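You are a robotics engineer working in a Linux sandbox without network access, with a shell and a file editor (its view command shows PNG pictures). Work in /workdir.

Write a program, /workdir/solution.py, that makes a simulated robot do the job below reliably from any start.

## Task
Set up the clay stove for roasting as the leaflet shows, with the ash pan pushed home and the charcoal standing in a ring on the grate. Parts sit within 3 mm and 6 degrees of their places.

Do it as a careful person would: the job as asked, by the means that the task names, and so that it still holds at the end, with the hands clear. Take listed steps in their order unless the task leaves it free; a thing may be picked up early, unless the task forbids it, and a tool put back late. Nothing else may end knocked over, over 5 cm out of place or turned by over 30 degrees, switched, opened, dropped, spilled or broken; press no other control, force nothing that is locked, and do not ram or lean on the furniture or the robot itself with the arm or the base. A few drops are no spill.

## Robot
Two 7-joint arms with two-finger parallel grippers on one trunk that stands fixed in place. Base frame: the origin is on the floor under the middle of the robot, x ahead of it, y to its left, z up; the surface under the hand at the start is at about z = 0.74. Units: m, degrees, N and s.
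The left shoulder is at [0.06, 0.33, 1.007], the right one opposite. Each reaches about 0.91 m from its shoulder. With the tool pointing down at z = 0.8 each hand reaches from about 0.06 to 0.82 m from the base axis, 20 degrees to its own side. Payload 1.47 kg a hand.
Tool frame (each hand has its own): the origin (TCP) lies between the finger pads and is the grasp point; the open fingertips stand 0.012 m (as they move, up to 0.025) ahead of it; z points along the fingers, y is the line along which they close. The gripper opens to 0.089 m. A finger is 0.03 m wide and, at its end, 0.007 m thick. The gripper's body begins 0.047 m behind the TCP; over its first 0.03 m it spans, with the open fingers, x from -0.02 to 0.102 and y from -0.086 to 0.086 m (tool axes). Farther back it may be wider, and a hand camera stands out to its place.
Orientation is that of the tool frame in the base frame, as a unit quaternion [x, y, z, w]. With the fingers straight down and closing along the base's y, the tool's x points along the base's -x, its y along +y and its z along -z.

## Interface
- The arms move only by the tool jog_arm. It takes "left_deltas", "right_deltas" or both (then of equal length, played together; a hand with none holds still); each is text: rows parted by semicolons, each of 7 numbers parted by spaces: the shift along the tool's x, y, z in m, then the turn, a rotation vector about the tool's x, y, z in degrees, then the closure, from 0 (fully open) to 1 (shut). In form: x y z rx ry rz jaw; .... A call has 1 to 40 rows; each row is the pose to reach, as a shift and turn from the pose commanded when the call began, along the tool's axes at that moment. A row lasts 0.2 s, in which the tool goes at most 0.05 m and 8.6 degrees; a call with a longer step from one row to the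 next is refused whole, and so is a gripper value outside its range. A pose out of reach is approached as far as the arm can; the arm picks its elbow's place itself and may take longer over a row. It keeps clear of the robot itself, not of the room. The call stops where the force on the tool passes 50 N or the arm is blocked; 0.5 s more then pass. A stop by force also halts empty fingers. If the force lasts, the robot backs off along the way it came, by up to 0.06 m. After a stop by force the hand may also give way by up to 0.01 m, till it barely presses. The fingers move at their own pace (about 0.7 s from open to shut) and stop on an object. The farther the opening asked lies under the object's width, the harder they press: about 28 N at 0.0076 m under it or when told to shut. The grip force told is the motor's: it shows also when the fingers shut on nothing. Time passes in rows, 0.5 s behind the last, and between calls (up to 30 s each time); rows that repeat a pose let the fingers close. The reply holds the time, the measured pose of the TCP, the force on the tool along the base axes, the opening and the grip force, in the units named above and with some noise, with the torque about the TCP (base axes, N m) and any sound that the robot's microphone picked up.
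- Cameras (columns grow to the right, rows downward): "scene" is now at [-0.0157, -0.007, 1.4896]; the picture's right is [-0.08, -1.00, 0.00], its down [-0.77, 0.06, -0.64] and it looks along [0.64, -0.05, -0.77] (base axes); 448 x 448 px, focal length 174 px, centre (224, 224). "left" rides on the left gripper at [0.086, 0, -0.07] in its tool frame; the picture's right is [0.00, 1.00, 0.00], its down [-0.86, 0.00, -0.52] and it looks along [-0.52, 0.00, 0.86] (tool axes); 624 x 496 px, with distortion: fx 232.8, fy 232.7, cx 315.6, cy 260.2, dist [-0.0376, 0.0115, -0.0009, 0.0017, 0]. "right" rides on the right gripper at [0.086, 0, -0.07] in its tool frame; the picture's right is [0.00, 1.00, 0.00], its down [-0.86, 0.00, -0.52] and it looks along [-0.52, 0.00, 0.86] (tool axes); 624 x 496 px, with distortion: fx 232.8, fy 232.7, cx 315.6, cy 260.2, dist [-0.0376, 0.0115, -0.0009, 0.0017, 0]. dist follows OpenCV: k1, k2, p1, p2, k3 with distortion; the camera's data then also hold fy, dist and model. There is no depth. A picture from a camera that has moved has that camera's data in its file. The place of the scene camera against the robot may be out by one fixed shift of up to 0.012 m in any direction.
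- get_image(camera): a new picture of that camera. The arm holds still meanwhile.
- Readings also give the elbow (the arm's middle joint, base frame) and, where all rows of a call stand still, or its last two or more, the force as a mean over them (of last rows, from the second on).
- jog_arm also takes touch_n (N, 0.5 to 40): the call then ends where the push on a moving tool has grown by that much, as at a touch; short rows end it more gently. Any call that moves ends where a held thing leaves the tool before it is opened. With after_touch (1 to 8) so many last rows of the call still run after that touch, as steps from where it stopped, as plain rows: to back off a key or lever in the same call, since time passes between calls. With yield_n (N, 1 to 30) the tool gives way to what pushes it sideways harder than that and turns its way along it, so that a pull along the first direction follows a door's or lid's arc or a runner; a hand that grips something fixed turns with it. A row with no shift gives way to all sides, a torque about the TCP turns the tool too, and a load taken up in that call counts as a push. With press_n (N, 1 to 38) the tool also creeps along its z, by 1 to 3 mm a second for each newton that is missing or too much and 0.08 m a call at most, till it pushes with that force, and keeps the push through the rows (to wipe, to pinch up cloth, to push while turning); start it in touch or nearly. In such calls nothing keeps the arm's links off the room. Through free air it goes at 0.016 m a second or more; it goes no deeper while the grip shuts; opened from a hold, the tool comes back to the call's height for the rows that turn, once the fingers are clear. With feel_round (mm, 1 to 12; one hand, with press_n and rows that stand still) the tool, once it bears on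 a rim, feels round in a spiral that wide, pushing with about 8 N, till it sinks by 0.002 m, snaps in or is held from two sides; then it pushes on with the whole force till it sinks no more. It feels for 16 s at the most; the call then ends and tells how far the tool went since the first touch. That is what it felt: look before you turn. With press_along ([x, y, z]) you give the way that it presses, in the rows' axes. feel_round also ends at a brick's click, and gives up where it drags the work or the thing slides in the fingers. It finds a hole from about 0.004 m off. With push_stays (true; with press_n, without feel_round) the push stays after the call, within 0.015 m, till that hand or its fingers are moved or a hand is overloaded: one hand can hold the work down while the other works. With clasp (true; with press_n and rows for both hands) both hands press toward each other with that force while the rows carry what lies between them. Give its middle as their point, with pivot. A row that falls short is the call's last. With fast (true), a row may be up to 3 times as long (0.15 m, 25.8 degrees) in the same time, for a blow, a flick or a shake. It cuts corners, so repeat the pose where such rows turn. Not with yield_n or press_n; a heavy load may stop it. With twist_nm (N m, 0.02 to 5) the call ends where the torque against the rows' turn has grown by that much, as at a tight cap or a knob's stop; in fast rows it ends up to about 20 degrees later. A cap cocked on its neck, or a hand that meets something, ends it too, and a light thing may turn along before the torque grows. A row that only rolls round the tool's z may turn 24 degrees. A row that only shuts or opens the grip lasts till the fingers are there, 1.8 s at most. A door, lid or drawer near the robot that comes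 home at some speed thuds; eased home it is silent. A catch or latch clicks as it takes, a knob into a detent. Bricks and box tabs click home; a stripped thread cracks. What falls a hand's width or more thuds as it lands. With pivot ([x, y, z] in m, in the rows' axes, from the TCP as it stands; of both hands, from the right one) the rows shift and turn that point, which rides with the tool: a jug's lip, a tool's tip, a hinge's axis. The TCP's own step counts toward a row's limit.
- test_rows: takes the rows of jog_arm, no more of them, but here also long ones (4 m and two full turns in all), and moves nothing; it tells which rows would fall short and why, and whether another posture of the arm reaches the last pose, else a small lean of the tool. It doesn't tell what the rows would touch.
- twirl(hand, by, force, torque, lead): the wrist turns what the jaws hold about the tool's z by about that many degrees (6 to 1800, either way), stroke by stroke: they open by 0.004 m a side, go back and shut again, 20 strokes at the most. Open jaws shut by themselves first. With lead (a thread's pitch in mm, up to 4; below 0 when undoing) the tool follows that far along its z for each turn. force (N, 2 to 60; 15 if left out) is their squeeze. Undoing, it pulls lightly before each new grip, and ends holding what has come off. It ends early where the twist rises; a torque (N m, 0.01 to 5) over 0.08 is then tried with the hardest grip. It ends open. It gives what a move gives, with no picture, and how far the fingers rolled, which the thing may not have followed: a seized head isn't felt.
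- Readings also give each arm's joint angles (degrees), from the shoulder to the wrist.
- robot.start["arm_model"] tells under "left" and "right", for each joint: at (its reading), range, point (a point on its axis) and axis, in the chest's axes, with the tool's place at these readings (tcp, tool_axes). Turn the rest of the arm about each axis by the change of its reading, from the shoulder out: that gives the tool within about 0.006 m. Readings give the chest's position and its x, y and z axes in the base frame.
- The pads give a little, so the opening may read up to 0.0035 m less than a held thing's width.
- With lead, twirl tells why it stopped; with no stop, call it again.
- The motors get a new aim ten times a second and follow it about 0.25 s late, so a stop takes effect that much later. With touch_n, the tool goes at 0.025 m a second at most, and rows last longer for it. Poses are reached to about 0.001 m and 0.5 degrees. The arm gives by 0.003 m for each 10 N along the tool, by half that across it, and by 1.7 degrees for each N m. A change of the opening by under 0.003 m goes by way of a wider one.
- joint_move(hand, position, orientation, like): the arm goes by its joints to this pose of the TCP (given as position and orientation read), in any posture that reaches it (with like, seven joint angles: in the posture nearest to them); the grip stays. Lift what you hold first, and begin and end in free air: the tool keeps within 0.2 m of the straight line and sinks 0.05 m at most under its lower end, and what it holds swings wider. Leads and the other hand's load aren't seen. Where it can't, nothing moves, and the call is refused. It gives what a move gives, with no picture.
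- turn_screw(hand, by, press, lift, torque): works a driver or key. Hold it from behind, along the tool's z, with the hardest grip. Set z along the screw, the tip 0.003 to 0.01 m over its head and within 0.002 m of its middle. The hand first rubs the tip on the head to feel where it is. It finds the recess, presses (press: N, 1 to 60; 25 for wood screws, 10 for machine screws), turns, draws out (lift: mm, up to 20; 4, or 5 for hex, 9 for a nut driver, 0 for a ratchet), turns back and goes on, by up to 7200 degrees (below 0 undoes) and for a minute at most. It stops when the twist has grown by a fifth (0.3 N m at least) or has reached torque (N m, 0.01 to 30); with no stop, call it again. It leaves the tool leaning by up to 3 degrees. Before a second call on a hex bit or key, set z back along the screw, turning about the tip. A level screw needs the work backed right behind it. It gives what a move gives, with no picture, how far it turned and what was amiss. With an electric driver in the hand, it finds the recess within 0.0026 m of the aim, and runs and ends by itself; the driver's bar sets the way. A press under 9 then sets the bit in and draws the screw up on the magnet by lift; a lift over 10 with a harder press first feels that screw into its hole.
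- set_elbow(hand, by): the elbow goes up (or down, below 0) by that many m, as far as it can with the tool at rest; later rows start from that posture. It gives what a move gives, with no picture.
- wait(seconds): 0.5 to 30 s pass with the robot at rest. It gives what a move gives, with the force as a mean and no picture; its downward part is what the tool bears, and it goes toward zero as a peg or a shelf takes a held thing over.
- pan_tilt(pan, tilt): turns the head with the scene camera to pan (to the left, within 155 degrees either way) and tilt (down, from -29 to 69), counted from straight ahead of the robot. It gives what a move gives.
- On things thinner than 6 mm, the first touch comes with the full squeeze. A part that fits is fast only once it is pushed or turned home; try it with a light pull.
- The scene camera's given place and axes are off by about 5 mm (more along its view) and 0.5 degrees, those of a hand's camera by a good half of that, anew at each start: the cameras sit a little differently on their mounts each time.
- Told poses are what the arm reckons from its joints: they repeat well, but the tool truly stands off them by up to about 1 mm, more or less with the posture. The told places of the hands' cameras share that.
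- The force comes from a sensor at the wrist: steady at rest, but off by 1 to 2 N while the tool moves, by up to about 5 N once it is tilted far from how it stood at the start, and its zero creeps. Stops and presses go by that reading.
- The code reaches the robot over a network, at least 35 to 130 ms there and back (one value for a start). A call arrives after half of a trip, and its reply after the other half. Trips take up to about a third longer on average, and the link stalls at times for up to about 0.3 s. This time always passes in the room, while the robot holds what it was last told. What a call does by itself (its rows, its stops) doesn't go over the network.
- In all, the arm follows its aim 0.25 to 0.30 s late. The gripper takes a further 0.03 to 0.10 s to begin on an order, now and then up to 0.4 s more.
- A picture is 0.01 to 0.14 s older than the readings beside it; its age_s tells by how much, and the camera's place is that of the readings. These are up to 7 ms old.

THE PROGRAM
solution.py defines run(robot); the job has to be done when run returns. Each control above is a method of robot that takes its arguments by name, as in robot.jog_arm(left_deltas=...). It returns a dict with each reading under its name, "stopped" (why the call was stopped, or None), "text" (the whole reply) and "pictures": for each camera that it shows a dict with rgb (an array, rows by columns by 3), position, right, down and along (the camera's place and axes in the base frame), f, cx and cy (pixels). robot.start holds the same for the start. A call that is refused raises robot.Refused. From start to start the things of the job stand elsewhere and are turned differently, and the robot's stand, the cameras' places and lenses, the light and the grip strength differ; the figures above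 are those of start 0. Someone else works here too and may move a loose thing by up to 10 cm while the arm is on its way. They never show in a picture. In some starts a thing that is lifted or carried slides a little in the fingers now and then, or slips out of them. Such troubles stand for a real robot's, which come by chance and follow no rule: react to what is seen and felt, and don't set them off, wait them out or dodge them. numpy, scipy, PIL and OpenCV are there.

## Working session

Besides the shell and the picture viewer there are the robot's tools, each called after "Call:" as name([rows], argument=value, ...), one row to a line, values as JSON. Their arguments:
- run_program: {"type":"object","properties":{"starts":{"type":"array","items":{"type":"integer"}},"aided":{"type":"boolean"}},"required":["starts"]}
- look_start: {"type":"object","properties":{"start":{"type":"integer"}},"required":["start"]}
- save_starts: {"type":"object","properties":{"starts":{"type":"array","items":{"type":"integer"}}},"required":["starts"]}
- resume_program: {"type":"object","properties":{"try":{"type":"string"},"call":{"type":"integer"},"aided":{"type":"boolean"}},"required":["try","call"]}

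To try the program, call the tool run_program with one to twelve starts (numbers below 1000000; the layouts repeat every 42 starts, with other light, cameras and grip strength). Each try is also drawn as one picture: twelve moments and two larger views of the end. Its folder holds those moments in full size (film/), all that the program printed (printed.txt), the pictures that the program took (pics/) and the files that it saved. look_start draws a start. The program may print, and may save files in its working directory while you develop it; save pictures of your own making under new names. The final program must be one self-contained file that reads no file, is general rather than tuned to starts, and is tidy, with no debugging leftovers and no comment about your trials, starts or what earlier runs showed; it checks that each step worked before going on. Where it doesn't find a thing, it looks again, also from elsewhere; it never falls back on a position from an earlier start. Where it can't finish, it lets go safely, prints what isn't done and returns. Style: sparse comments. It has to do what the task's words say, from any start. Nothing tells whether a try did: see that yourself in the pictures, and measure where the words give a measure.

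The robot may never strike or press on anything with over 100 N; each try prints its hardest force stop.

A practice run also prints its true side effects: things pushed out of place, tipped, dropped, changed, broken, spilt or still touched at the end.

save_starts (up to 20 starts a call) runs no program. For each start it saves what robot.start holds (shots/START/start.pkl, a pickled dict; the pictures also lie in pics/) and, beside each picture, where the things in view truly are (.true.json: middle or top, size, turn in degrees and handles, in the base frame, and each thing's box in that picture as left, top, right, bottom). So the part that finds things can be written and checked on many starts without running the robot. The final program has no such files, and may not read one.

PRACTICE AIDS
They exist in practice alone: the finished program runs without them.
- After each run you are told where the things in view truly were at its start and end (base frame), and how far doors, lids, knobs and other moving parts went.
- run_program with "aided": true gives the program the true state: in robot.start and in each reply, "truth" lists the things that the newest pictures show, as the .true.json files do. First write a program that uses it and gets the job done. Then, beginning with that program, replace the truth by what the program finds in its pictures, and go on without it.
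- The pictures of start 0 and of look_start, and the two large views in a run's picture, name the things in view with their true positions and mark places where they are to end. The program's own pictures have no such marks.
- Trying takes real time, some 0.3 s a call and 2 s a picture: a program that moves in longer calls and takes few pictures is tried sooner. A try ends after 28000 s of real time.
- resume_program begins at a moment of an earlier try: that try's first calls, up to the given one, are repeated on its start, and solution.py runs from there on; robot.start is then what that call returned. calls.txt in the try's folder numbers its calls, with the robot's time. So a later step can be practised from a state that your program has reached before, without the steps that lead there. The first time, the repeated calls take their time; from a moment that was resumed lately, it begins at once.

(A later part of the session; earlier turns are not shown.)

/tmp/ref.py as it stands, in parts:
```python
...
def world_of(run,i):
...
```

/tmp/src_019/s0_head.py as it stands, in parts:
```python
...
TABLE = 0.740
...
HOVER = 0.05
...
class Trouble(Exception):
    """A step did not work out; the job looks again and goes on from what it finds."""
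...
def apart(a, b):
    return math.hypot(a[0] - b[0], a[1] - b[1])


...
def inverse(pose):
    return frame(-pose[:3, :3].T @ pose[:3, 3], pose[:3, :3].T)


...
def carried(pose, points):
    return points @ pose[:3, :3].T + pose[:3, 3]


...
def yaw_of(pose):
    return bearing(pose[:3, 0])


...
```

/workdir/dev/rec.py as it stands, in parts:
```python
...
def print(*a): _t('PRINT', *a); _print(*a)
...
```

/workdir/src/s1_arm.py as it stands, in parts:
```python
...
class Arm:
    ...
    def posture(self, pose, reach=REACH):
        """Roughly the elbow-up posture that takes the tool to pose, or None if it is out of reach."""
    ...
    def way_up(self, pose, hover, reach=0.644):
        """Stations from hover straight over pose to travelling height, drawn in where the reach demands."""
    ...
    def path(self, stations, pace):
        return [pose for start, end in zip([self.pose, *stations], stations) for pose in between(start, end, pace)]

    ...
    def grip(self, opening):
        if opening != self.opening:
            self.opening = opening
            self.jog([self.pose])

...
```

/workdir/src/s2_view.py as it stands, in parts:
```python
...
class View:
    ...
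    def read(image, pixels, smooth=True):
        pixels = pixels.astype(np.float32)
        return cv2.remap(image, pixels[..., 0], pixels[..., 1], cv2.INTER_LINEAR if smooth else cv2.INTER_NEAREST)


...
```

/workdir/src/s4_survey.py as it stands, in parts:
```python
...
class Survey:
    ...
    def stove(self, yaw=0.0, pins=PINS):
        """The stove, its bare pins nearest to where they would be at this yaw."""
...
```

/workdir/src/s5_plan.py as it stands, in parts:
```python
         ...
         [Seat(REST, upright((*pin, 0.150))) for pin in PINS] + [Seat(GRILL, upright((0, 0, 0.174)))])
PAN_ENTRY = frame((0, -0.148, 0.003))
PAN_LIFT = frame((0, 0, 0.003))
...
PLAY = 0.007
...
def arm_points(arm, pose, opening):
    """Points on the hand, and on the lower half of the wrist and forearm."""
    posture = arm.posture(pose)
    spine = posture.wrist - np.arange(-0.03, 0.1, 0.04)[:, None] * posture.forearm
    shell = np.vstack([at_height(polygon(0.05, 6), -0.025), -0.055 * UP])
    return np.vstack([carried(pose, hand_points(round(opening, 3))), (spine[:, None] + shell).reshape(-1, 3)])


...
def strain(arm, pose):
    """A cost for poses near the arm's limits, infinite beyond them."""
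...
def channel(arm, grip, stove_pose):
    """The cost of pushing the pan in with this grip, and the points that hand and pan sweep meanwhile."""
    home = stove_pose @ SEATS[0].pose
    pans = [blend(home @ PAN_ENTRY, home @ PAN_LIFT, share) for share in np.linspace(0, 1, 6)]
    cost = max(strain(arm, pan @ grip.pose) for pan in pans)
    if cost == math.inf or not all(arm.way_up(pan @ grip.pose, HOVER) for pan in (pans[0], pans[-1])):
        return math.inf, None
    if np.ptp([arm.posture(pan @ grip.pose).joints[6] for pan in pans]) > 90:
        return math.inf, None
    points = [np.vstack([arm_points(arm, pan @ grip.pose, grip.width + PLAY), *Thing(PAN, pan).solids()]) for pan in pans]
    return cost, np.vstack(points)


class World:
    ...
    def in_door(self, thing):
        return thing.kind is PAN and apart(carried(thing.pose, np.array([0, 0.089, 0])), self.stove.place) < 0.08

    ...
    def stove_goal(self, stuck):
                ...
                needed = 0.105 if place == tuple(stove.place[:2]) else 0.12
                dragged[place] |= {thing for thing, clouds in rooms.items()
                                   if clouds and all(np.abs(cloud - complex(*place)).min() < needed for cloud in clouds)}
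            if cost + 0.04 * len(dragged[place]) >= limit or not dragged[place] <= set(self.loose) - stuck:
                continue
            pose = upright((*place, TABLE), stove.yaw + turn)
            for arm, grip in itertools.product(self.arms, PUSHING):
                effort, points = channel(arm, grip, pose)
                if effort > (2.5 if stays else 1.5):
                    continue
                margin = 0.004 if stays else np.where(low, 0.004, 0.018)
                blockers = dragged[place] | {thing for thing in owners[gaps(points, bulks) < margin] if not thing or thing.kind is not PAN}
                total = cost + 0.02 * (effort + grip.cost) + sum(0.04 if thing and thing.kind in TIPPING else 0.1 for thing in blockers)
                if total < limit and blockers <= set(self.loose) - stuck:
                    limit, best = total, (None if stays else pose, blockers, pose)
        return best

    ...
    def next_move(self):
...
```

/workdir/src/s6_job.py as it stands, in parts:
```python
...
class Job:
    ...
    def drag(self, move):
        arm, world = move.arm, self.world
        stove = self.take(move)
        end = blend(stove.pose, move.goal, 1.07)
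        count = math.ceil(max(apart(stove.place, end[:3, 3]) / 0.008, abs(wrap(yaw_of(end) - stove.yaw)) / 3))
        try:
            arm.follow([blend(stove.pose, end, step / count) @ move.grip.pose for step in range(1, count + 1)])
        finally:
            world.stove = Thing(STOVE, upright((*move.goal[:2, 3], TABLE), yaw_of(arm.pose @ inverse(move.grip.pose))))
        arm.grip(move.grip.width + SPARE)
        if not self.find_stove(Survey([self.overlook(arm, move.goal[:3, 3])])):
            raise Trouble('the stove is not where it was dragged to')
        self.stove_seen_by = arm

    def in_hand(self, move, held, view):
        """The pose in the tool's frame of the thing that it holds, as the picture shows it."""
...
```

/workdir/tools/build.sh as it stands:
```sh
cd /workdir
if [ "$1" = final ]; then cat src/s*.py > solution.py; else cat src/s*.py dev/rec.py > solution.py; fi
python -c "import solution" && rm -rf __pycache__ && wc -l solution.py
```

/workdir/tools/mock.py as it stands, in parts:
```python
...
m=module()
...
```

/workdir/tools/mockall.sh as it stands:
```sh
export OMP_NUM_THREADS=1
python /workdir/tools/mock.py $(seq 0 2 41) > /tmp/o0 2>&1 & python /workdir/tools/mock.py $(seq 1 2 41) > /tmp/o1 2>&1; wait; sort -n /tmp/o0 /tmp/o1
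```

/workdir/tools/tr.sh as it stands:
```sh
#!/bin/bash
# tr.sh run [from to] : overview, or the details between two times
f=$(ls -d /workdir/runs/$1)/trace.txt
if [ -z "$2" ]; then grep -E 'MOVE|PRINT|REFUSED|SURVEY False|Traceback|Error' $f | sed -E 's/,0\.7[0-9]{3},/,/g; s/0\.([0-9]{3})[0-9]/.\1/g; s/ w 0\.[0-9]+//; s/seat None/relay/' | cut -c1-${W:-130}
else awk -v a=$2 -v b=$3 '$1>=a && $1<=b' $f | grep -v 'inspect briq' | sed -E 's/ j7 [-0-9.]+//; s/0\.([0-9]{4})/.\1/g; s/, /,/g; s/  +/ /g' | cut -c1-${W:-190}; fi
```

```bash
cd /workdir && python - <<'E'
import re
p='src/s5_plan.py'; s=open(p).read()
old=s[s.index("    cost = max(strain(arm, pan @ grip.pose) for pan in pans)\n"):s.index("    points = [np.vstack([arm_points(arm, pan @ grip.pose, grip.width + PLAY)")]
new='''    cost = max(strain(arm, pan @ grip.pose) for pan in pans)
    way_down = cost < math.inf and arm.way_up(pans[-1] @ grip.pose, HOVER) and arm.way_up(pans[0] @ grip.pose, HOVER)
    if not way_down or np.ptp([arm.posture(pan @ grip.pose).joints[6] for pan in pans]) > 90:
        return math.inf, None
    noses = [carried(station @ inverse(grip.pose), PAN_NOSE) for station in way_down]
    if any(nose[2] < TABLE + 0.22 and apart(nose, stove_pose[:3, 3]) < 0.105 for nose in noses):
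        return math.inf, None
'''
s=s.replace(old,new)
s=s.replace("apart(carried(thing.pose, np.array([0, 0.089, 0])), self.stove.place) < 0.08","apart(carried(thing.pose, PAN_NOSE), self.stove.place) < 0.08")
s=s.replace("PAN_ENTRY = frame","PAN_NOSE = np.array([0, 0.089, 0])\nPAN_ENTRY = frame")
open(p,'w').write(s)
E
bash tools/build.sh; bash tools/mockall.sh > /tmp/mock_after.txt; diff <(sed 's/ [0-9]*s / /' /tmp/mock_before.txt) <(sed 's/ [0-9]*s / /' /tmp/mock_after.txt)
```

```text
1851 solution.py
4c4
< 3 12cm -67d ~br ~br Sl ~pl15 Pr28 Gl Bl Br Bl Br Bl Bl Rr Rr Rr Lr
---
> 3 12cm -67d ~br ~bl15 Sl ~pl15 Pr28 Gl Bl Bl Br Bl Bl Bl Rr Rr Rr Lr
10c10
< 9 16cm 58d ~bl Sl Sl ~pl Pl28 Gl Bl15 Bl Bl Bl Bl Br Rr15 Rr Rr15 Lr
---
> 9 15cm 58d ~bl ~br Sl ~pl Pl28 Gl Bl Br Bl Bl Bl ~bl15 Bl Rr15 Rr Rr15 Lr
17c17
< 16 7cm 10d ~rl ~bl Sl ~pl Pl28 Gl Bl Bl Bl Bl Bl ~bl15 Bl Rl Rl Rl15 Lr15
---
> 16 7cm 10d ~bl ~rl Sl ~pl Pl28 Gl Bl Bl Bl Bl Bl ~bl15 Bl Rl Rl Rl15 Lr15
20c20
< 19 12cm 0d ~bl15 ~rr Sr ~pl Pr28 Gl15 Bl15 Bl Bl Bl Bl Bl Rr Rr Rr Lr
---
> 19 12cm 0d ~rr ~bl15 Sr ~pl Pr28 Gl15 Bl15 Bl Bl Bl Bl Bl Rr Rr Rr Lr
38,39c38,39
< 37 14cm 77d ~bl ~br Sr Pr38 Gl15 Bl Br Bl Bl Bl Bl Rr Rr Rr15 Lr
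< 38 14cm -67d ~br Sr15 Pr28 Gl15 Br Br Br Bl Br ~bl Br Rr Rr Rr15 Lr
---
> 37 14cm 77d ~br ~bl Sr Pr38 Gl15 Bl Br Bl Bl Bl Bl Rr Rr Rr15 Lr
> 38 15cm -77d ~br Sr15 Sl Pr28 Gl15 Br Br Br Bl Br ~bl Br Rr Rr Rr15 Lr
```

```bash
cd /workdir && cat tools/ref.py; cat > /tmp/d17b.py <<'E'
import sys; sys.path.insert(0,'/workdir/tools')
from ref import *
for i in (0,1):
    W=world_of('021_start17',i); print(W.stove.place,W.stove.yaw); mv=W.next_move(); print(mv.thing.kind.name,mv.arm.name,mv.goal[:3,3],m.yaw_of(mv.goal),mv.cost)
E
python /tmp/d17b.py; bash tools/tr.sh 021_start17 0 140 | cut -c1-170 | head -50
```

```text
import sys; sys.path.insert(0,'/workdir/tools')
from mock import *
import re
def world_of(run,i):
    L=pickle.load(open(f'/workdir/runs/{run}/log.pkl','rb')); e=L['moves'][i]
    W=m.World([m.Arm(rb,'left'),m.Arm(rb,'right')])
    for n,p in e['world']:
        th=m.Thing(kindof(m,n),p)
        if th.kind is m.STOVE: W.stove=th
        elif th.kind in(m.TRAY,m.LEAFLET): W.fixtures.append(th)
        else: W.loose.append(th)
    W.seated={m.SEATS[k] for k in e["seated"]}
    return W
if __name__=='__main__':
  for run in ('015_start13','015_start24','015_start37','015_start18'):
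    lines=open(f'/workdir/runs/{run}/trace.txt').read().split('\n'); k=-1
    for l in lines:
        if ' MOVE' in l: k+=1; ml=l
        if 'REFUSED' in l: break
    W=world_of(run,k); mv=W.next_move(); print(run,ml[:140]); a=mv.arm
    s=a.way_up(mv.thing.pose@mv.grip.pose,m.HOVER,a.REACH)[-1]
    g=(mv.goal@m.PAN_ENTRY if mv.thing.kind is m.PAN and mv.seat else mv.goal)@mv.grip.pose
    e=a.way_up(g,m.HOVER,a.REACH)[-1]
    for p in (s,e): print('  ',np.round(p[:3,3],3),np.round(p[:3,2],2),np.round(a.posture(p).joints), round(a.posture(p).stretch,3))
[ 0.47211529 -0.08471099  0.74      ] 83.86999128092603
stove left [ 0.47211529 -0.08471099  0.74      ] 33.86999128092604 0.0
[ 0.48464794 -0.09749301  0.74      ] 42.61096862779016
stove left [ 0.48464794 -0.09749301  0.74      ] 32.61096862779016 0.0
 0.0 view 0 l survey
 0.0 view 1 r survey
 4.6 #1 travel r [.2797,-.4942,1.0794] w .0888 F [-0.5,0.1,-0.3] M [-0.01,-0.06,0.0] 
 8.0 #2 travel l [.3707,.1782,1.0549] w .0888 F [0.2,-0.2,-0.1] M [0.03,0.07,0.01] 
 8.0 view 2 l survey
 10.4 #4 travel l [.6956,0.078,1.0594] w .0888 F [0.3,-0.1,-0.2] M [0.02,0.07,0.0] 
 10.4 view 3 l survey
 12.0 #6 travel l [.6907,.3999,1.0604] w .0888 F [-0.1,0.0,0.0] M [-0.02,0.03,-0.01] 
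 12.0 view 4 l survey
 14.3 #8 travel l [.2793,.4943,1.08] w .0888 F [-0.2,-0.1,-0.3] M [0.01,-0.04,-0.01] 
 14.3 view 5 l survey
 14.3 fit calibrate [-2.0,4.0,0.7] [0.0,0.0,0.0] 0.87
 14.3 fit calibrate [-0.0,0.1,-0.0] [0.0,-0.0,-0.0] 0.87
 16.7 #10 travel r [.3704,-.1782,1.0541] w .0888 F [0.3,-0.2,0.1] M [0.03,0.04,0.02] 
 16.7 view 6 r survey
 19.1 #12 travel r [.6948,-0.078,1.0595] w .0888 F [0.1,0.1,0.1] M [-0.01,0.03,0.01] 
 19.1 view 7 r survey
 20.8 #14 travel r [.6907,-.4008,1.0608] w .0888 F [0.2,0.3,-0.7] M [-0.03,-0.02,-0.02] 
 20.8 view 8 r survey
 22.9 #16 travel r [.2798,-0.494,1.0799] w .0888 F [0.0,0.0,-0.2] M [-0.01,0.01,-0.01] 
 22.9 view 9 r survey
 22.9 fit calibrate [-1.8,0.3,-3.5] [0.0,0.0,0.0] 0.97
 22.9 fit calibrate [0.0,0.0,-0.1] [-0.0,0.0,0.1] 0.98
 26.6 #18 travel r [0.472,-.0366,1.0251] w .0888 F [0.5,0.1,0.0] M [0.0,0.05,-0.03] 
 26.6 view 10 r find_stove
 26.6 fit find_stove stove (.4721,-.0847,.7400,-36.1) 1.00 d [-0.5,0.4,0.0] -0.0
 26.6 SURVEY True stov(0.472,-0.085,84) tray(0.670,0.276,90) tray(0.671,-0.373,90) leaf(0.918,-0.348,-91) ash (0.740,0.193,-89) grat(0.740,0.329,32) gril(0.700,-0.371,111
 26.6 MOVE stove left (.4721,-.0847,.7400,83.9) -> (.4721,-.0847,.7400,33.9) seat None pitch 0 w 0.024 cost 0.0 2.6s
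 46.3 #20 travel r [.2797,-.4945,1.08] w .0888 F [0.1,0.0,0.3] M [-0.01,0.02,-0.01] 
 47.5 #21 grip l [0.28,0.494,1.0804] w .0399 F [-0.1,0.0,-0.3] M [0.0,-0.02,0.01] 
 50.5 #22 travel l [.4819,.0042,1.0253] w .0399 F [0.1,0.0,-0.3] M [0.0,0.0,0.02] 
 52.7 #23 slide l [.4815,.0024,.9447] w .0399 F [0.1,0.2,-0.3] M [-0.05,0.01,0.0] 
 52.7 view 11 l take
 52.7 fit see_stove stove (.4726,-.0851,.7400,83.8) 0.83 d [-0.3,-0.5,0.0] -0.1
 55.5 #25 probe l [.4816,.0023,.8955] w .0399 F [0.0,0.2,-0.2] M [-0.03,0.0,0.0] 
 56.6 #26 grip l [.4819,.0011,.8956] w .0252 F [0.2,-2.5,-0.4] M [-0.31,0.0,0.16] 
 60.8 #27 drag l [.5485,-.0413,.8969] w .0279 F [0.9,-0.8,3.5] M [-0.27,0.62,0.9] 
 62.3 #28 grip l [.5483,-.0413,.8968] w .0403 F [0.1,0.3,-0.4] M [-0.05,0.02,0.0] 
 64.1 #29 slide l [.5481,-.0403,1.025] w .0403 F [0.3,0.1,-0.8] M [0.0,0.04,0.0] 
 65.3 #30 grip l [.5483,-.0402,1.0254] w .0888 F [0.3,0.3,-0.2] M [-0.05,0.05,0.0] 
 67.2 #31 travel l [0.448,-.0425,1.0254] w .0888 F [0.4,0.1,-0.3] M [-0.01,0.09,-0.01] 
 67.2 view 12 l drag
 67.2 MOVE ash pan right (.7403,.1934,.7450,-89.5) -> (.5178,-.1336,.7540,42.6) seat 0 pitch 28 w 0.018 cost 3.9 1.7s
 71.5 #33 travel l [.2799,0.494,1.0805] w .0888 F [0.4,0.1,-0.5] M [-0.02,0.05,0.0] 
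 74.8 #34 travel r [.4847,-.0497,1.025] w .0888 F [0.1,0.0,0.0] M [0.0,0.02,0.0] 
 74.8 view 13 r carry
 74.8 fit see_stove stove (.4835,-.0973,.7400,42.8) 1.00 d [-0.7,1.0,0.0] 0.2
 77.1 #36 grip r [.4847,-.0496,1.0251] w .0336 F [0.3,-0.1,0.0] M [0.02,0.04,-0.02] 
 83.0 #37 travel r [.6202,.1611,1.0253] w .0336 F [0.2,-0.3,-0.1] M [0.04,0.02,0.03] 
 84.2 #38 slide r [.6337,.1726,.9763] w .0336 F [0.2,0.0,0.0] M [0.01,0.03,0.01] 
```

```bash
cd /workdir && python - <<'E'
p='src/s5_plan.py'; s=open(p).read()
s=s.replace("""                if effort > (2.5 if stays else 1.5):
""","""                if effort > (2.5 - max(0, self.failures[arm, grip] - 0.7) if stays else 1.5):
""")
open(p,'w').write(s)
p='src/s6_job.py'; s=open(p).read()
s=s.replace("""            raise Trouble('the stove is not where it was dragged to')
        self.stove_seen_by = arm
""","""            raise Trouble('the stove is not where it was dragged to')
        self.stove_seen_by = arm
        world.failures.clear()
""")
open(p,'w').write(s)
E
bash tools/build.sh
```

```text
1852 solution.py
```

Call:
run_program(starts=[17,30,31,33,35,36,38,39,13,24,59,52], aided=true)

```text
start 17: the program ran to its end; ended at 614 s after 309 calls; force stops 0; side effects: none; picture: runs/022_start17/film.png
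truly, at the start (base frame, m): clay stove middle [0.473, -0.085, 0.821], turned 84.0 degrees; ash pan middle [0.741, 0.192, 0.758], turned -90.0 degrees; clay grate middle [0.74, 0.326, 0.762], turned -27.0 degrees; charcoal briquette middle [0.629, 0.109, 0.767], turned 130.0 degrees; charcoal briquette middle [0.482, 0.361, 0.767], turned -91.0 degrees; charcoal briquette middle [0.83, 0.06, 0.767], turned -54.0 degrees; charcoal briquette middle [0.684, 0.501, 0.767], turned -73.0 degrees; charcoal briquette middle [0.369, 0.143, 0.767], turned 75.0 degrees; charcoal briquette middle [0.465, 0.087, 0.767], turned 168.0 degrees; pot rest middle [0.431, -0.401, 0.752], turned 150.0 degrees; pot rest middle [0.596, -0.566, 0.752], turned 33.0 degrees; pot rest middle [0.442, -0.27, 0.752], turned 163.0 degrees; round grill middle [0.702, -0.372, 0.759], turned 110.0 degrees; grill tray middle [0.672, -0.375, 0.747], turned -90.0 degrees
truly, at the end (base frame, m): clay stove middle [0.494, -0.095, 0.821], turned 31.0 degrees; ash pan middle [0.519, -0.138, 0.767], turned 31.0 degrees; clay grate middle [0.494, -0.095, 0.832], turned -29.0 degrees; charcoal briquette middle [0.458, -0.075, 0.854], turned -149.0 degrees; charcoal briquette middle [0.493, -0.053, 0.854], turned 31.0 degrees; charcoal briquette middle [0.46, -0.117, 0.854], turned -29.0 degrees; charcoal briquette middle [0.53, -0.116, 0.854], turned -89.0 degrees; charcoal briquette middle [0.495, -0.136, 0.854], turned 151.0 degrees; charcoal briquette middle [0.529, -0.073, 0.854], turned 151.0 degrees; pot rest middle [0.451, -0.172, 0.902], turned -120.0 degrees; pot rest middle [0.448, -0.019, 0.902], turned -115.0 degrees; pot rest middle [0.581, -0.094, 0.902], turned -164.0 degrees; round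 grill middle [0.493, -0.096, 0.928], turned -149.0 degrees
The stove is set up.

start 30: the program ran to its end; ended at 687 s after 341 calls; force stops 0; side effects: none; picture: runs/022_start30/film.png
truly, at the start (base frame, m): clay stove middle [0.627, 0.0, 0.821], turned -90.0 degrees; ash pan middle [0.625, 0.252, 0.758], turned 91.0 degrees; clay grate middle [0.695, 0.373, 0.762], turned 180.0 degrees; charcoal briquette middle [0.495, 0.543, 0.767], turned 86.0 degrees; charcoal briquette middle [0.516, 0.155, 0.767], turned -26.0 degrees; charcoal briquette middle [0.551, 0.403, 0.772], turned -158.0 degrees; charcoal briquette middle [0.494, 0.327, 0.772], turned -62.0 degrees; charcoal briquette middle [0.664, 0.149, 0.767], turned -82.0 degrees; pot rest middle [0.705, -0.154, 0.752], turned 71.0 degrees; pot rest middle [0.537, -0.145, 0.752], turned 116.0 degrees; pot rest middle [0.406, -0.187, 0.752], turned 118.0 degrees; round grill middle [0.639, -0.371, 0.759], turned -99.0 degrees; charcoal tray middle [0.622, 0.325, 0.747], turned -90.0 degrees; grill tray middle [0.595, -0.364, 0.747], turned -99.0 degrees
truly, at the end (base frame, m): clay stove middle [0.554, 0.0, 0.821], turned -18.0 degrees; ash pan middle [0.538, -0.047, 0.767], turned -18.0 degrees; clay grate middle [0.553, 0.0, 0.832], turned -138.0 degrees; charcoal briquette middle [0.523, -0.027, 0.854], turned 101.0 degrees; charcoal briquette middle [0.593, -0.013, 0.854], turned 161.0 degrees; charcoal briquette middle [0.545, 0.041, 0.854], turned 162.0 degrees; charcoal briquette middle [0.585, 0.026, 0.854], turned -78.0 degrees; charcoal briquette middle [0.515, 0.013, 0.854], turned 42.0 degrees; charcoal briquette middle [0.562, -0.04, 0.854], turned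 161.0 degrees; pot rest middle [0.467, -0.018, 0.902], turned -111.0 degrees; pot rest middle [0.612, -0.066, 0.902], turned -96.0 degrees; pot rest middle [0.581, 0.083, 0.902], turned -82.0 degrees; round grill middle [0.554, 0.0, 0.928], turned -18.0 degrees
Looking again, as a thing slipped out of the left hand.
The stove is set up.

start 31: the program ran to its end; ended at 624 s after 312 calls; force stops 0; side effects: none; picture: runs/022_start31/film.png
truly, at the start (base frame, m): clay stove middle [0.654, -0.075, 0.821], turned 2.0 degrees; ash pan middle [0.699, 0.123, 0.758], turned -88.0 degrees; clay grate middle [0.713, 0.252, 0.762], turned -88.0 degrees; charcoal briquette middle [0.495, 0.249, 0.772], turned 69.0 degrees; charcoal briquette middle [0.67, 0.427, 0.767], turned 52.0 degrees; charcoal briquette middle [0.573, 0.282, 0.772], turned -69.0 degrees; charcoal briquette middle [0.481, -0.051, 0.767], turned 69.0 degrees; charcoal briquette middle [0.307, 0.222, 0.767], turned 96.0 degrees; charcoal briquette middle [0.478, 0.17, 0.772], turned 171.0 degrees; pot rest middle [0.494, -0.257, 0.752], turned 63.0 degrees; pot rest middle [0.56, -0.602, 0.752], turned -132.0 degrees; pot rest middle [0.366, -0.442, 0.752], turned -100.0 degrees; round grill middle [0.654, -0.419, 0.759], turned 66.0 degrees; grill tray middle [0.622, -0.425, 0.747], turned -90.0 degrees; charcoal tray middle [0.627, 0.203, 0.747], turned -88.0 degrees
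truly, at the end (base frame, m): clay stove middle [0.526, -0.047, 0.821], turned 11.0 degrees; ash pan middle [0.537, -0.096, 0.767], turned 11.0 degrees; clay grate middle [0.526, -0.047, 0.832], turned 11.0 degrees; charcoal briquette middle [0.539, -0.008, 0.854], turned 131.0 degrees; charcoal briquette middle [0.5, -0.016, 0.854], turned -169.0 degrees; charcoal briquette middle [0.486, -0.055, 0.854], turned 11.0 degrees; charcoal briquette middle [0.554, -0.078, 0.854], turned 131.0 degrees; charcoal briquette middle [0.568, -0.04, 0.854], turned -169.0 degrees; charcoal briquette middle [0.512, -0.086, 0.854], turned 132.0 degrees; pot rest middle [0.609, -0.075, 0.902], turned 94.0 degrees; pot rest middle [0.461, -0.105, 0.902], turned -38.0 degrees; pot rest middle [0.51, 0.039, 0.902], turned 70.0 degrees; round grill middle [0.528, -0.047, 0.928], turned -169.0 degrees
Looking again, as the briquette is not where it was.
The stove is set up.

start 33: the program ran to its end; ended at 641 s after 308 calls; force stops 0; side effects: none; picture: runs/022_start33/film.png
truly, at the start (base frame, m): clay stove middle [0.559, 0.107, 0.821], turned -2.0 degrees; ash pan middle [0.691, 0.292, 0.758], turned -90.0 degrees; clay grate middle [0.71, 0.42, 0.762], turned -90.0 degrees; charcoal briquette middle [0.491, 0.364, 0.772], turned -117.0 degrees; charcoal briquette middle [0.478, 0.299, 0.772], turned 130.0 degrees; charcoal briquette middle [0.765, 0.104, 0.767], turned 128.0 degrees; charcoal briquette middle [0.743, 0.554, 0.767], turned 120.0 degrees; charcoal briquette middle [0.348, 0.069, 0.767], turned -110.0 degrees; charcoal briquette middle [0.773, 0.194, 0.767], turned -176.0 degrees; pot rest middle [0.467, -0.051, 0.752],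 turned -163.0 degrees; pot rest middle [0.346, -0.029, 0.752], turned 161.0 degrees; pot rest middle [0.341, -0.156, 0.752], turned 178.0 degrees; round grill middle [0.617, -0.222, 0.759], turned -169.0 degrees
truly, at the end (base frame, m): clay stove middle [0.557, 0.107, 0.821], turned -1.0 degrees; ash pan middle [0.556, 0.057, 0.767], turned -1.0 degrees; clay grate middle [0.558, 0.107, 0.832], turned 59.0 degrees; charcoal briquette middle [0.538, 0.142, 0.854], turned 59.0 degrees; charcoal briquette middle [0.578, 0.071, 0.854], turned 179.0 degrees; charcoal briquette middle [0.599, 0.106, 0.854], turned 179.0 degrees; charcoal briquette middle [0.578, 0.142, 0.854], turned 179.0 degrees; charcoal briquette middle [0.517, 0.108, 0.854], turned 59.0 degrees; charcoal briquette middle [0.537, 0.071, 0.854], turned -121.0 degrees; pot rest middle [0.559, 0.194, 0.902], turned -41.0 degrees; pot rest middle [0.48, 0.064, 0.902], turned 180.0 degrees; pot rest middle [0.633, 0.062, 0.902], turned 97.0 degrees; round grill middle [0.557, 0.107, 0.928], turned 179.0 degrees
Looking again, as the briquette is not where it was.
The stove is set up.

start 35: the program ran to its end; ended at 694 s after 336 calls; force stops 0; side effects: none; picture: runs/022_start35/film.png
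truly, at the start (base frame, m): clay stove middle [0.493, 0.062, 0.821], turned 2.0 degrees; ash pan middle [0.773, 0.046, 0.753], turned -106.0 degrees; clay grate middle [0.719, 0.405, 0.762], turned -85.0 degrees; charcoal briquette middle [0.537, 0.436, 0.772], turned -11.0 degrees; charcoal briquette middle [0.615, 0.393, 0.772], turned 74.0 degrees; charcoal briquette middle [0.416, 0.453, 0.767], turned 101.0 degrees; charcoal briquette middle [0.415, 0.347, 0.767], turned -70.0 degrees; charcoal briquette middle [0.781, 0.306, 0.772], turned 124.0 degrees; charcoal briquette middle [0.373, 0.278, 0.767], turned 68.0 degrees; pot rest middle [0.56, -0.169, 0.752], turned -112.0 degrees; pot rest middle [0.649, -0.106, 0.752], turned -78.0 degrees; pot rest middle [0.504, -0.099, 0.752], turned 116.0 degrees; round grill middle [0.651, -0.354, 0.759], turned -95.0 degrees
truly, at the end (base frame, m): clay stove middle [0.493, 0.062, 0.821], turned 2.0 degrees; ash pan middle [0.494, 0.012, 0.767], turned 2.0 degrees; clay grate middle [0.493, 0.062, 0.832], turned 2.0 degrees; charcoal briquette middle [0.514, 0.027, 0.854], turned 2.0 degrees; charcoal briquette middle [0.471, 0.096, 0.854], turned 62.0 degrees; charcoal briquette middle [0.511, 0.098, 0.854], turned 122.0 degrees; charcoal briquette middle [0.534, 0.063, 0.854], turned 3.0 degrees; charcoal briquette middle [0.474, 0.025, 0.854], turned -178.0 degrees; charcoal briquette middle [0.452, 0.06, 0.854], turned 2.0 degrees; pot rest middle [0.419, 0.016, 0.902], turned 68.0 degrees; pot rest middle [0.571, 0.021, 0.902], turned 102.0 degrees; pot rest middle [0.489, 0.15, 0.902], turned 135.0 degrees; round grill middle [0.494, 0.062, 0.928], turned 2.0 degrees
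Looking again, as the ash pan is not where it was.
Looking again, as a thing slipped out of the left hand.
The stove is set up.

start 36: the program ran to its end; ended at 801 s after 391 calls; force stops 0; side effects: none; picture: runs/022_start36/film.png
truly, at the start (base frame, m): clay stove middle [0.649, -0.136, 0.821], turned -13.0 degrees; ash pan middle [0.691, 0.142, 0.758], turned -90.0 degrees; clay grate middle [0.71, 0.27, 0.762], turned -90.0 degrees; charcoal briquette middle [0.718, 0.43, 0.767], turned -110.0 degrees; charcoal briquette middle [0.397, 0.109, 0.767], turned -10.0 degrees; charcoal briquette middle [0.484, 0.202, 0.772], turned -104.0 degrees; charcoal briquette middle [0.579, 0.232, 0.772], turned -142.0 degrees; charcoal briquette middle [0.525, 0.052, 0.767], turned 155.0 degrees; charcoal briquette middle [0.286, 0.133, 0.767], turned 24.0 degrees; pot rest middle [0.344, -0.325, 0.752], turned 28.0 degrees; pot rest middle [0.443, -0.57, 0.752], turned 57.0 degrees; pot rest middle [0.41, -0.331, 0.752], turned 150.0 degrees; round grill middle [0.649, -0.401, 0.759], turned 69.0 degrees; charcoal tray middle [0.622, 0.225, 0.747], turned -90.0 degrees
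truly, at the end (base frame, m): clay stove middle [0.649, -0.136, 0.821], turned -13.0 degrees; ash pan middle [0.641, -0.185, 0.767], turned -13.0 degrees; charcoal briquette middle [0.69, -0.144, 0.854], turned -73.0 degrees; charcoal briquette middle [0.662, -0.175, 0.854], turned -13.0 degrees; charcoal briquette middle [0.637, -0.096, 0.854], turned -13.0 degrees; charcoal briquette middle [0.678, -0.105, 0.854], turned -133.0 degrees; charcoal briquette middle [0.609, -0.126, 0.854], turned -13.0 degrees; charcoal briquette middle [0.622, -0.165, 0.854], turned -12.0 degrees; pot rest middle [0.566, -0.162, 0.902], turned 96.0 degrees; pot rest middle [0.713, -0.195, 0.902], turned 167.0 degrees; pot rest middle [0.67, -0.05, 0.902], turned -21.0 degrees; round grill middle [0.65, -0.136, 0.928], turned 168.0 degrees
Looking again, as a thing slipped out of the right hand.
Looking again, as a thing slipped out of the right hand.
Looking again, as the pot rest is not where it was.
The stove is set up.

start 38: the program ran to its end; ended at 681 s after 337 calls; force stops 0; side effects: none; picture: runs/022_start38/film.png
truly, at the start (base frame, m): clay stove middle [0.756, -0.043, 0.821], turned 83.0 degrees; ash pan middle [0.698, 0.138, 0.758], turned -86.0 degrees; clay grate middle [0.71, 0.27, 0.762], turned -90.0 degrees; charcoal briquette middle [0.434, 0.059, 0.767], turned 177.0 degrees; charcoal briquette middle [0.406, 0.134, 0.767], turned -64.0 degrees; charcoal briquette middle [0.557, 0.41, 0.767], turned -114.0 degrees; charcoal briquette middle [0.563, 0.208, 0.772], turned 99.0 degrees; charcoal briquette middle [0.581, -0.033, 0.767], turned 166.0 degrees; charcoal briquette middle [0.443, -0.245, 0.767], turned 37.0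 degrees; pot rest middle [0.458, 0.011, 0.752], turned -3.0 degrees; pot rest middle [0.441, -0.089, 0.752], turned -116.0 degrees; pot rest middle [0.38, -0.46, 0.752], turned 71.0 degrees; round grill middle [0.664, -0.437, 0.759], turned -90.0 degrees; charcoal tray middle [0.622, 0.225, 0.747], turned -90.0 degrees
truly, at the end (base frame, m): clay stove middle [0.618, -0.108, 0.821], turned 0.0 degrees; ash pan middle [0.618, -0.157, 0.767], turned 0.0 degrees; charcoal briquette middle [0.638, -0.072, 0.854], turned 120.0 degrees; charcoal briquette middle [0.597, -0.143, 0.854], turned -60.0 degrees; charcoal briquette middle [0.659, -0.108, 0.854], turned 120.0 degrees; charcoal briquette middle [0.639, -0.143, 0.854], turned -120.0 degrees; pot rest middle [0.694, -0.152, 0.902], turned -169.0 degrees; round grill middle [0.618, -0.108, 0.928], turned 0.0 degrees
Looking again, as the ash pan is not where it was.
The stove is set up.

start 39: the program ran to its end; ended at 599 s after 292 calls; force stops 0; side effects: none; picture: runs/022_start39/film.png
truly, at the start (base frame, m): clay stove middle [0.665, 0.064, 0.821], turned -176.0 degrees; ash pan middle [0.691, 0.242, 0.758], turned -90.0 degrees; clay grate middle [0.71, 0.37, 0.762], turned -90.0 degrees; charcoal briquette middle [0.588, 0.339, 0.772], turned 86.0 degrees; charcoal briquette middle [0.497, 0.226, 0.772], turned 40.0 degrees; charcoal briquette middle [0.469, 0.107, 0.767], turned 114.0 degrees; charcoal briquette middle [0.398, 0.225, 0.767], turned 108.0 degrees; charcoal briquette middle [0.664, 0.509, 0.767], turned -81.0 degrees; charcoal briquette middle [0.376, 0.34, 0.767], turned 177.0 degrees; pot rest middle [0.452, 0.013, 0.752], turned -103.0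 degrees; pot rest middle [0.349, -0.365, 0.752], turned 49.0 degrees; pot rest middle [0.519, -0.007, 0.752], turned -144.0 degrees; round grill middle [0.634, -0.338, 0.759], turned -7.0 degrees
truly, at the end (base frame, m): clay stove middle [0.561, -0.031, 0.821], turned 174.0 degrees; ash pan middle [0.566, 0.018, 0.767], turned 174.0 degrees; clay grate middle [0.561, -0.031, 0.832], turned -7.0 degrees; charcoal briquette middle [0.545, 0.007, 0.854], turned 173.0 degrees; charcoal briquette middle [0.585, 0.003, 0.854], turned 54.0 degrees; charcoal briquette middle [0.52, -0.027, 0.854], turned 54.0 degrees; charcoal briquette middle [0.577, -0.068, 0.854], turned 114.0 degrees; charcoal briquette middle [0.602, -0.036, 0.854], turned -126.0 degrees; charcoal briquette middle [0.537, -0.064, 0.854], turned -126.0 degrees; pot rest middle [0.551, -0.118, 0.902], turned 53.0 degrees; pot rest middle [0.49, 0.021, 0.902], turned 69.0 degrees; round grill middle [0.561, -0.031, 0.928], turned -6.0 degrees
The stove is set up.

start 13: the program ran to its end; ended at 595 s after 292 calls; force stops 0; side effects: none; picture: runs/022_start13/film.png
truly, at the start (base frame, m): clay stove middle [0.567, -0.053, 0.821], turned -180.0 degrees; ash pan middle [0.8, -0.009, 0.753], turned 104.0 degrees; clay grate middle [0.738, 0.317, 0.762], turned 180.0 degrees; charcoal briquette middle [0.577, 0.283, 0.772], turned -133.0 degrees; charcoal briquette middle [0.844, 0.465, 0.767], turned -66.0 degrees; charcoal briquette middle [0.802, 0.092, 0.767], turned 28.0 degrees; charcoal briquette middle [0.567, 0.373, 0.772], turned -52.0 degrees; charcoal briquette middle [0.459, 0.122, 0.767], turned 78.0 degrees; charcoal briquette middle [0.602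, 0.096, 0.767], turned -31.0 degrees; pot rest middle [0.67, -0.183, 0.752], turned -81.0 degrees; pot rest middle [0.555, -0.394, 0.757], turned 87.0 degrees; pot rest middle [0.45, -0.329, 0.752], turned 41.0 degrees; round grill middle [0.701, -0.367, 0.759], turned -92.0 degrees
truly, at the end (base frame, m): clay stove middle [0.539, -0.039, 0.821], turned -165.0 degrees; ash pan middle [0.527, 0.009, 0.767], turned -165.0 degrees; clay grate middle [0.54, -0.04, 0.832], turned -45.0 degrees; charcoal briquette middle [0.579, -0.03, 0.854], turned -106.0 degrees; charcoal briquette middle [0.528, -0.079, 0.854], turned -46.0 degrees; charcoal briquette middle [0.568, -0.068, 0.854], turned -46.0 degrees; charcoal briquette middle [0.51, -0.01, 0.854], turned 74.0 degrees; charcoal briquette middle [0.55, -0.001, 0.854], turned 134.0 degrees; charcoal briquette middle [0.5, -0.05, 0.854], turned -45.0 degrees; pot rest middle [0.561, -0.124, 0.902], turned 91.0 degrees; pot rest middle [0.601, 0.022, 0.902], turned -122.0 degrees; pot rest middle [0.454, -0.017, 0.902], turned 156.0 degrees; round grill middle [0.539, -0.04, 0.928], turned 14.0 degrees
The stove is set up.

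start 24: the program ran to its end; ended at 1308 s after 652 calls; force stops 0; side effects: none; picture: runs/022_start24/film.png
truly, at the start (base frame, m): clay stove middle [0.409, -0.039, 0.821], turned -22.0 degrees; ash pan middle [0.884, 0.065, 0.753], turned 77.0 degrees; clay grate middle [0.764, 0.255, 0.762], turned 82.0 degrees; charcoal briquette middle [0.58, 0.217, 0.772], turned 133.0 degrees; charcoal briquette middle [0.698, -0.06, 0.767], turned 95.0 degrees; charcoal briquette middle [0.472, 0.285, 0.767], turned 60.0 degrees; charcoal briquette middle [0.644, 0.122, 0.767], turned -96.0 degrees; charcoal briquette middle [0.678, 0.481, 0.767], turned 43.0 degrees; charcoal briquette middle [0.744, 0.364, 0.772], turned -46.0 degrees; pot rest middle [0.631, -0.085, 0.752], turned 141.0 degrees; pot rest middle [0.804, -0.164, 0.752], turned -46.0 degrees; pot rest middle [0.543, -0.214, 0.752], turned 54.0 degrees; round grill middle [0.69, -0.388, 0.759], turned -93.0 degrees
truly, at the end (base frame, m): clay stove middle [0.407, -0.035, 0.821], turned -4.0 degrees; ash pan middle [0.403, -0.085, 0.767], turned -4.0 degrees; charcoal briquette middle [0.425, -0.072, 0.854], turned 176.0 degrees; charcoal briquette middle [0.366, -0.033, 0.854], turned -124.0 degrees; charcoal briquette middle [0.448, -0.037, 0.854], turned 56.0 degrees; charcoal briquette middle [0.43, -0.001, 0.854], turned -64.0 degrees; charcoal briquette middle [0.384, -0.069, 0.854], turned 56.0 degrees; charcoal briquette middle [0.389, 0.001, 0.854], turned 57.0 degrees; pot rest middle [0.327, -0.074, 0.902], turned -111.0 degrees; pot rest middle [0.413, 0.052, 0.902], turned 26.0 degrees; pot rest middle [0.48, -0.083, 0.902], turned 93.0 degrees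; round grill middle [0.408, -0.036, 0.928], turned 175.0 degrees
Looking again, as the left arm stopped short.
Looking again, as the left arm stopped short.
Looking again, as the left arm stopped short.
Looking again, as the left arm stopped short.
Looking again, as the left arm stopped short.
Looking again, as a thing slipped out of the left hand.
Looking again, as a thing slipped out of the right hand.
Looking again, as a thing slipped out of the right hand.
The stove is set up.

start 59: the program ran to its end; ended at 658 s after 333 calls; force stops 0; side effects: none; picture: runs/022_start59/film.png
truly, at the start (base frame, m): clay stove middle [0.473, -0.085, 0.821], turned 84.0 degrees; ash pan middle [0.741, 0.192, 0.758], turned -90.0 degrees; clay grate middle [0.74, 0.326, 0.762], turned -27.0 degrees; charcoal briquette middle [0.629, 0.109, 0.767], turned 130.0 degrees; charcoal briquette middle [0.482, 0.361, 0.767], turned -91.0 degrees; charcoal briquette middle [0.83, 0.06, 0.767], turned -54.0 degrees; charcoal briquette middle [0.684, 0.501, 0.767], turned -73.0 degrees; charcoal briquette middle [0.369, 0.143, 0.767], turned 75.0 degrees; charcoal briquette middle [0.465, 0.087, 0.767], turned 168.0 degrees; pot rest middle [0.431, -0.401, 0.752], turned 150.0 degrees; pot rest middle [0.596, -0.566, 0.752], turned 33.0 degrees; pot rest middle [0.442, -0.27, 0.752], turned 163.0 degrees; round grill middle [0.702, -0.372, 0.759], turned 110.0 degrees; charcoal tray middle [0.672, 0.275, 0.747], turned -90.0 degrees
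truly, at the end (base frame, m): clay stove middle [0.497, -0.092, 0.821], turned 32.0 degrees; ash pan middle [0.523, -0.134, 0.767], turned 32.0 degrees; clay grate middle [0.497, -0.092, 0.832], turned -28.0 degrees; charcoal briquette middle [0.46, -0.074, 0.854], turned -88.0 degrees; charcoal briquette middle [0.495, -0.052, 0.854], turned -28.0 degrees; charcoal briquette middle [0.462, -0.114, 0.854], turned -28.0 degrees; charcoal briquette middle [0.533, -0.111, 0.854], turned -88.0 degrees; charcoal briquette middle [0.498, -0.133, 0.854], turned 93.0 degrees; charcoal briquette middle [0.532, -0.071, 0.854], turned 152.0 degrees; pot rest middle [0.457, -0.17, 0.902], turned -119.0 degrees; pot rest middle [0.45, -0.017, 0.902], turned 104.0 degrees; pot rest middle [0.585, -0.089, 0.902], turned -6.0 degrees; round grill middle [0.498, -0.092, 0.928], turned -148.0 degrees
Looking again, as the fingers met something over the ash pan.
The stove is set up.

start 52: the program ran to its end; ended at 599 s after 284 calls; force stops 0; side effects: none; picture: runs/022_start52/film.png
truly, at the start (base frame, m): clay stove middle [0.5, 0.05, 0.821], turned -7.0 degrees; ash pan middle [0.708, 0.271, 0.758], turned -94.0 degrees; clay grate middle [0.71, 0.407, 0.762], turned 31.0 degrees; charcoal briquette middle [0.588, 0.576, 0.767], turned 69.0 degrees; charcoal briquette middle [0.561, 0.453, 0.772], turned -36.0 degrees; charcoal briquette middle [0.411, 0.277, 0.767], turned 89.0 degrees; charcoal briquette middle [0.508, 0.358, 0.772], turned 96.0 degrees; charcoal briquette middle [0.33, 0.297, 0.767], turned -114.0 degrees; charcoal briquette middle [0.403, 0.422, 0.767], turned 15.0 degrees; pot rest middle [0.341, 0.021, 0.752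], turned 14.0 degrees; pot rest middle [0.374, -0.143, 0.752], turned -105.0 degrees; round grill middle [0.582, -0.299, 0.759], turned -20.0 degrees; charcoal tray middle [0.646, 0.359, 0.747], turned -94.0 degrees
truly, at the end (base frame, m): clay stove middle [0.5, 0.05, 0.821], turned -7.0 degrees; ash pan middle [0.493, 0.001, 0.767], turned -7.0 degrees; clay grate middle [0.5, 0.051, 0.832], turned -7.0 degrees; charcoal briquette middle [0.459, 0.056, 0.854], turned -127.0 degrees; charcoal briquette middle [0.524, 0.084, 0.854], turned -7.0 degrees; charcoal briquette middle [0.54, 0.045, 0.854], turned 173.0 degrees; charcoal briquette middle [0.483, 0.088, 0.854], turned 173.0 degrees; charcoal briquette middle [0.475, 0.017, 0.854], turned -67.0 degrees; charcoal briquette middle [0.515, 0.012, 0.854], turned 113.0 degrees; pot rest middle [0.569, -0.002, 0.902], turned 87.0 degrees; pot rest middle [0.511, 0.138, 0.902], turned -68.0 degrees; pot rest middle [0.419, 0.017, 0.902], turned 44.0 degrees; round grill middle [0.5, 0.051, 0.928], turned -8.0 degrees
The stove is set up.
```

```bash
cd /workdir; cat tools/stats.py; python tools/stats.py 022
```

```text
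import glob,re,numpy as np,sys
rows=[]
for r in sorted(sum((glob.glob(f'/workdir/runs/{p}*_start*/trace.txt') for p in sys.argv[1:]),[])):
    if '015_start18' in r: continue
    ls=open(r).read().split('\n'); kind=None
    for i,l in enumerate(ls):
        if ' MOVE ' in l: kind=l.split()[2]; seat=re.search(r'seat (\w+)',l).group(1); goal=np.array(eval(re.search(r'-> (\([^)]*\))',l).group(1)))
        if kind=='briquette' and seat!='None' and 'TOUCH' in l and ' grip ' in ls[i+1]:
            a,b=(np.array(eval(re.search(r'\[[^]]*\]',x).group(0))) for x in (l,ls[i+1]))
            fits=[]
            for x in ls[i:i+16]:
                if ' MOVE' in x: break
                if 'inspect briq' in x: fits.append((np.array(eval(re.search(r'\([^)]*\)',x).group(0))),np.array(eval(re.search(r'd (\[[^]]*\])',x).group(1)))))
            if not fits: continue
            p,d=min(fits,key=lambda f:np.linalg.norm(f[0][:2]-goal[:2]))
            rows.append([*(1000*(a-b)[:2]),*d[:2],*(1000*(p[:2]-b[:2]))])
R=np.array(rows); print(len(R)); print('touch-grip',R[:,:2].mean(0).round(2),R[:,:2].std(0).round(2)); print('err radial,tang',R[:,2:4].mean(0).round(2),R[:,2:4].std(0).round(2),np.sort(np.hypot(*R[:,2:4].T))[-12:].round(1))
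73
touch-grip [0.02 0.02] [0.17 0.15]
err radial,tang [-0.12  0.07] [0.5 0.6] [1.  1.  1.1 1.1 1.2 1.2 1.3 1.3 1.3 1.3 1.4 2.1]
```

```bash
cd /workdir && grep -n -E "MOVE|TROUBLE|STOP|REFUS|short" runs/022_start24/trace.txt | cut -c1-220 | head -70
```

```text
28:  26.8 MOVE stove  left (0.4102,-0.0388,0.7400,-21.8) -> (0.4102,-0.0388,0.7400,-1.8) seat None pitch 0 w 0.024 cost 0.0 1.8s
43:  61.4 MOVE ash pan  left (0.8847,0.0643,0.7400,77.4) -> (0.3800,-0.3881,0.7400,0.0) seat None pitch 42 w 0.055 cost 7.4 2.1s
63: 116.7 PRINT Looking again, as the left arm stopped short.
82: 135.4 MOVE ash pan  left (0.8859,0.0633,0.7400,77.4) -> (0.3800,-0.3883,0.7400,0.0) seat None pitch 42 w 0.055 cost 8.2 1.5s
102: 207.2 PRINT Looking again, as the left arm stopped short.
137: 249.2 MOVE ash pan  left (0.8855,0.0629,0.7400,77.1) -> (0.3800,-0.3882,0.7400,0.0) seat None pitch 42 w 0.055 cost 9.5 1.2s
156: 315.9 PRINT Looking again, as the left arm stopped short.
191: 357.2 MOVE ash pan  left (0.8859,0.0626,0.7400,76.9) -> (0.3800,-0.3880,0.7400,0.0) seat None pitch 42 w 0.055 cost 11.7 1.9s
211: 428.6 PRINT Looking again, as the left arm stopped short.
262: 487.3 MOVE ash pan  left (0.8874,0.0612,0.7400,76.7) -> (0.3800,-0.3881,0.7400,0.0) seat None pitch 42 w 0.055 cost 14.6 1.2s
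282: 561.3 PRINT Looking again, as the left arm stopped short.
333: 621.0 MOVE ash pan  left (0.8894,0.0603,0.7400,76.5) -> (0.3800,0.3618,0.7400,0.0) seat None pitch 42 w 0.055 cost 18.3 1.9s
349: 678.2 MOVE ash pan  right (0.3800,0.3618,0.7400,0.0) -> (0.4038,-0.0827,0.7540,-2.2) seat 0 pitch 28 w 0.018 cost 1.9 1.1s
383: 735.7 MOVE grate  left (0.7646,0.2548,0.7450,22.3) -> (0.4072,-0.0336,0.8150,-62.2) seat 1 pitch 15 w 0.018 cost 1.0 0.2s
423: 787.9 MOVE grate  left (0.7642,0.2559,0.7450,24.4) -> (0.4069,-0.0330,0.8150,-122.3) seat 1 pitch 15 w 0.018 cost 1.0 0.1s
451: 834.7 MOVE briquette  left (0.6445,0.1217,0.7400,24.4) -> (0.4288,0.0025,0.8280,57.9) seat 3 pitch 0 w 0.031 cost 0.8 0.2s
476: 864.0 MOVE briquette  right (0.6995,-0.0603,0.7400,35.1) -> (0.3651,-0.0310,0.8280,177.8) seat 5 pitch 15 w 0.031 cost 1.2 0.1s
503: 899.7 MOVE briquette  left (0.5800,0.2171,0.7450,10.8) -> (0.4259,-0.0710,0.8280,57.7) seat 7 pitch 0 w 0.031 cost 1.1 0.1s
531: 936.4 MOVE briquette  left (0.4725,0.2849,0.7400,-4.0) -> (0.4468,-0.0348,0.8280,-2.0) seat 2 pitch 0 w 0.031 cost 1.7 0.1s
559: 966.9 MOVE briquette  left (0.7441,0.3651,0.7450,12.9) -> (0.3868,0.0035,0.8280,117.8) seat 4 pitch 0 w 0.031 cost 2.5 0.1s
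588:1000.8 MOVE briquette  left (0.6778,0.4817,0.7400,35.7) -> (0.3841,-0.0676,0.8280,58.1) seat 6 pitch 0 w 0.031 cost 2.1 0.1s
618:1034.9 MOVE pot rest  right (0.5429,-0.2146,0.7400,-0.6) -> (0.4800,-0.0791,0.8900,38.0) seat 10 pitch 0 w 0.024 cost 0.1 0.2s
651:1077.4 MOVE pot rest  right (0.6322,-0.0853,0.7400,-0.9) -> (0.3287,-0.0734,0.8900,116.3) seat 9 pitch 0 w 0.024 cost 0.3 0.4s
682:1108.2 MOVE pot rest  right (0.8056,-0.1682,0.7400,3.7) -> (0.4135,0.0524,0.8900,76.2) seat 8 pitch 30 w 0.024 cost 1.5 0.1s
713:1139.3 MOVE grill  right (0.6909,-0.3895,0.7450,87.1) -> (0.4072,-0.0362,0.9140,176.2) seat 11 pitch 0 w 0.008 cost 0.0 0.0s
749:1188.2 MOVE grill  right (0.6966,-0.3893,0.7450,87.7) -> (0.4078,-0.0352,0.9140,-4.5) seat 11 pitch 0 w 0.008 cost 0.0 0.0s
801:1269.8 MOVE grill  right (0.6978,-0.3885,0.7450,87.1) -> (0.4077,-0.0349,0.9140,-4.6) seat 11 pitch 15 w 0.008 cost 0.4 0.0s
```

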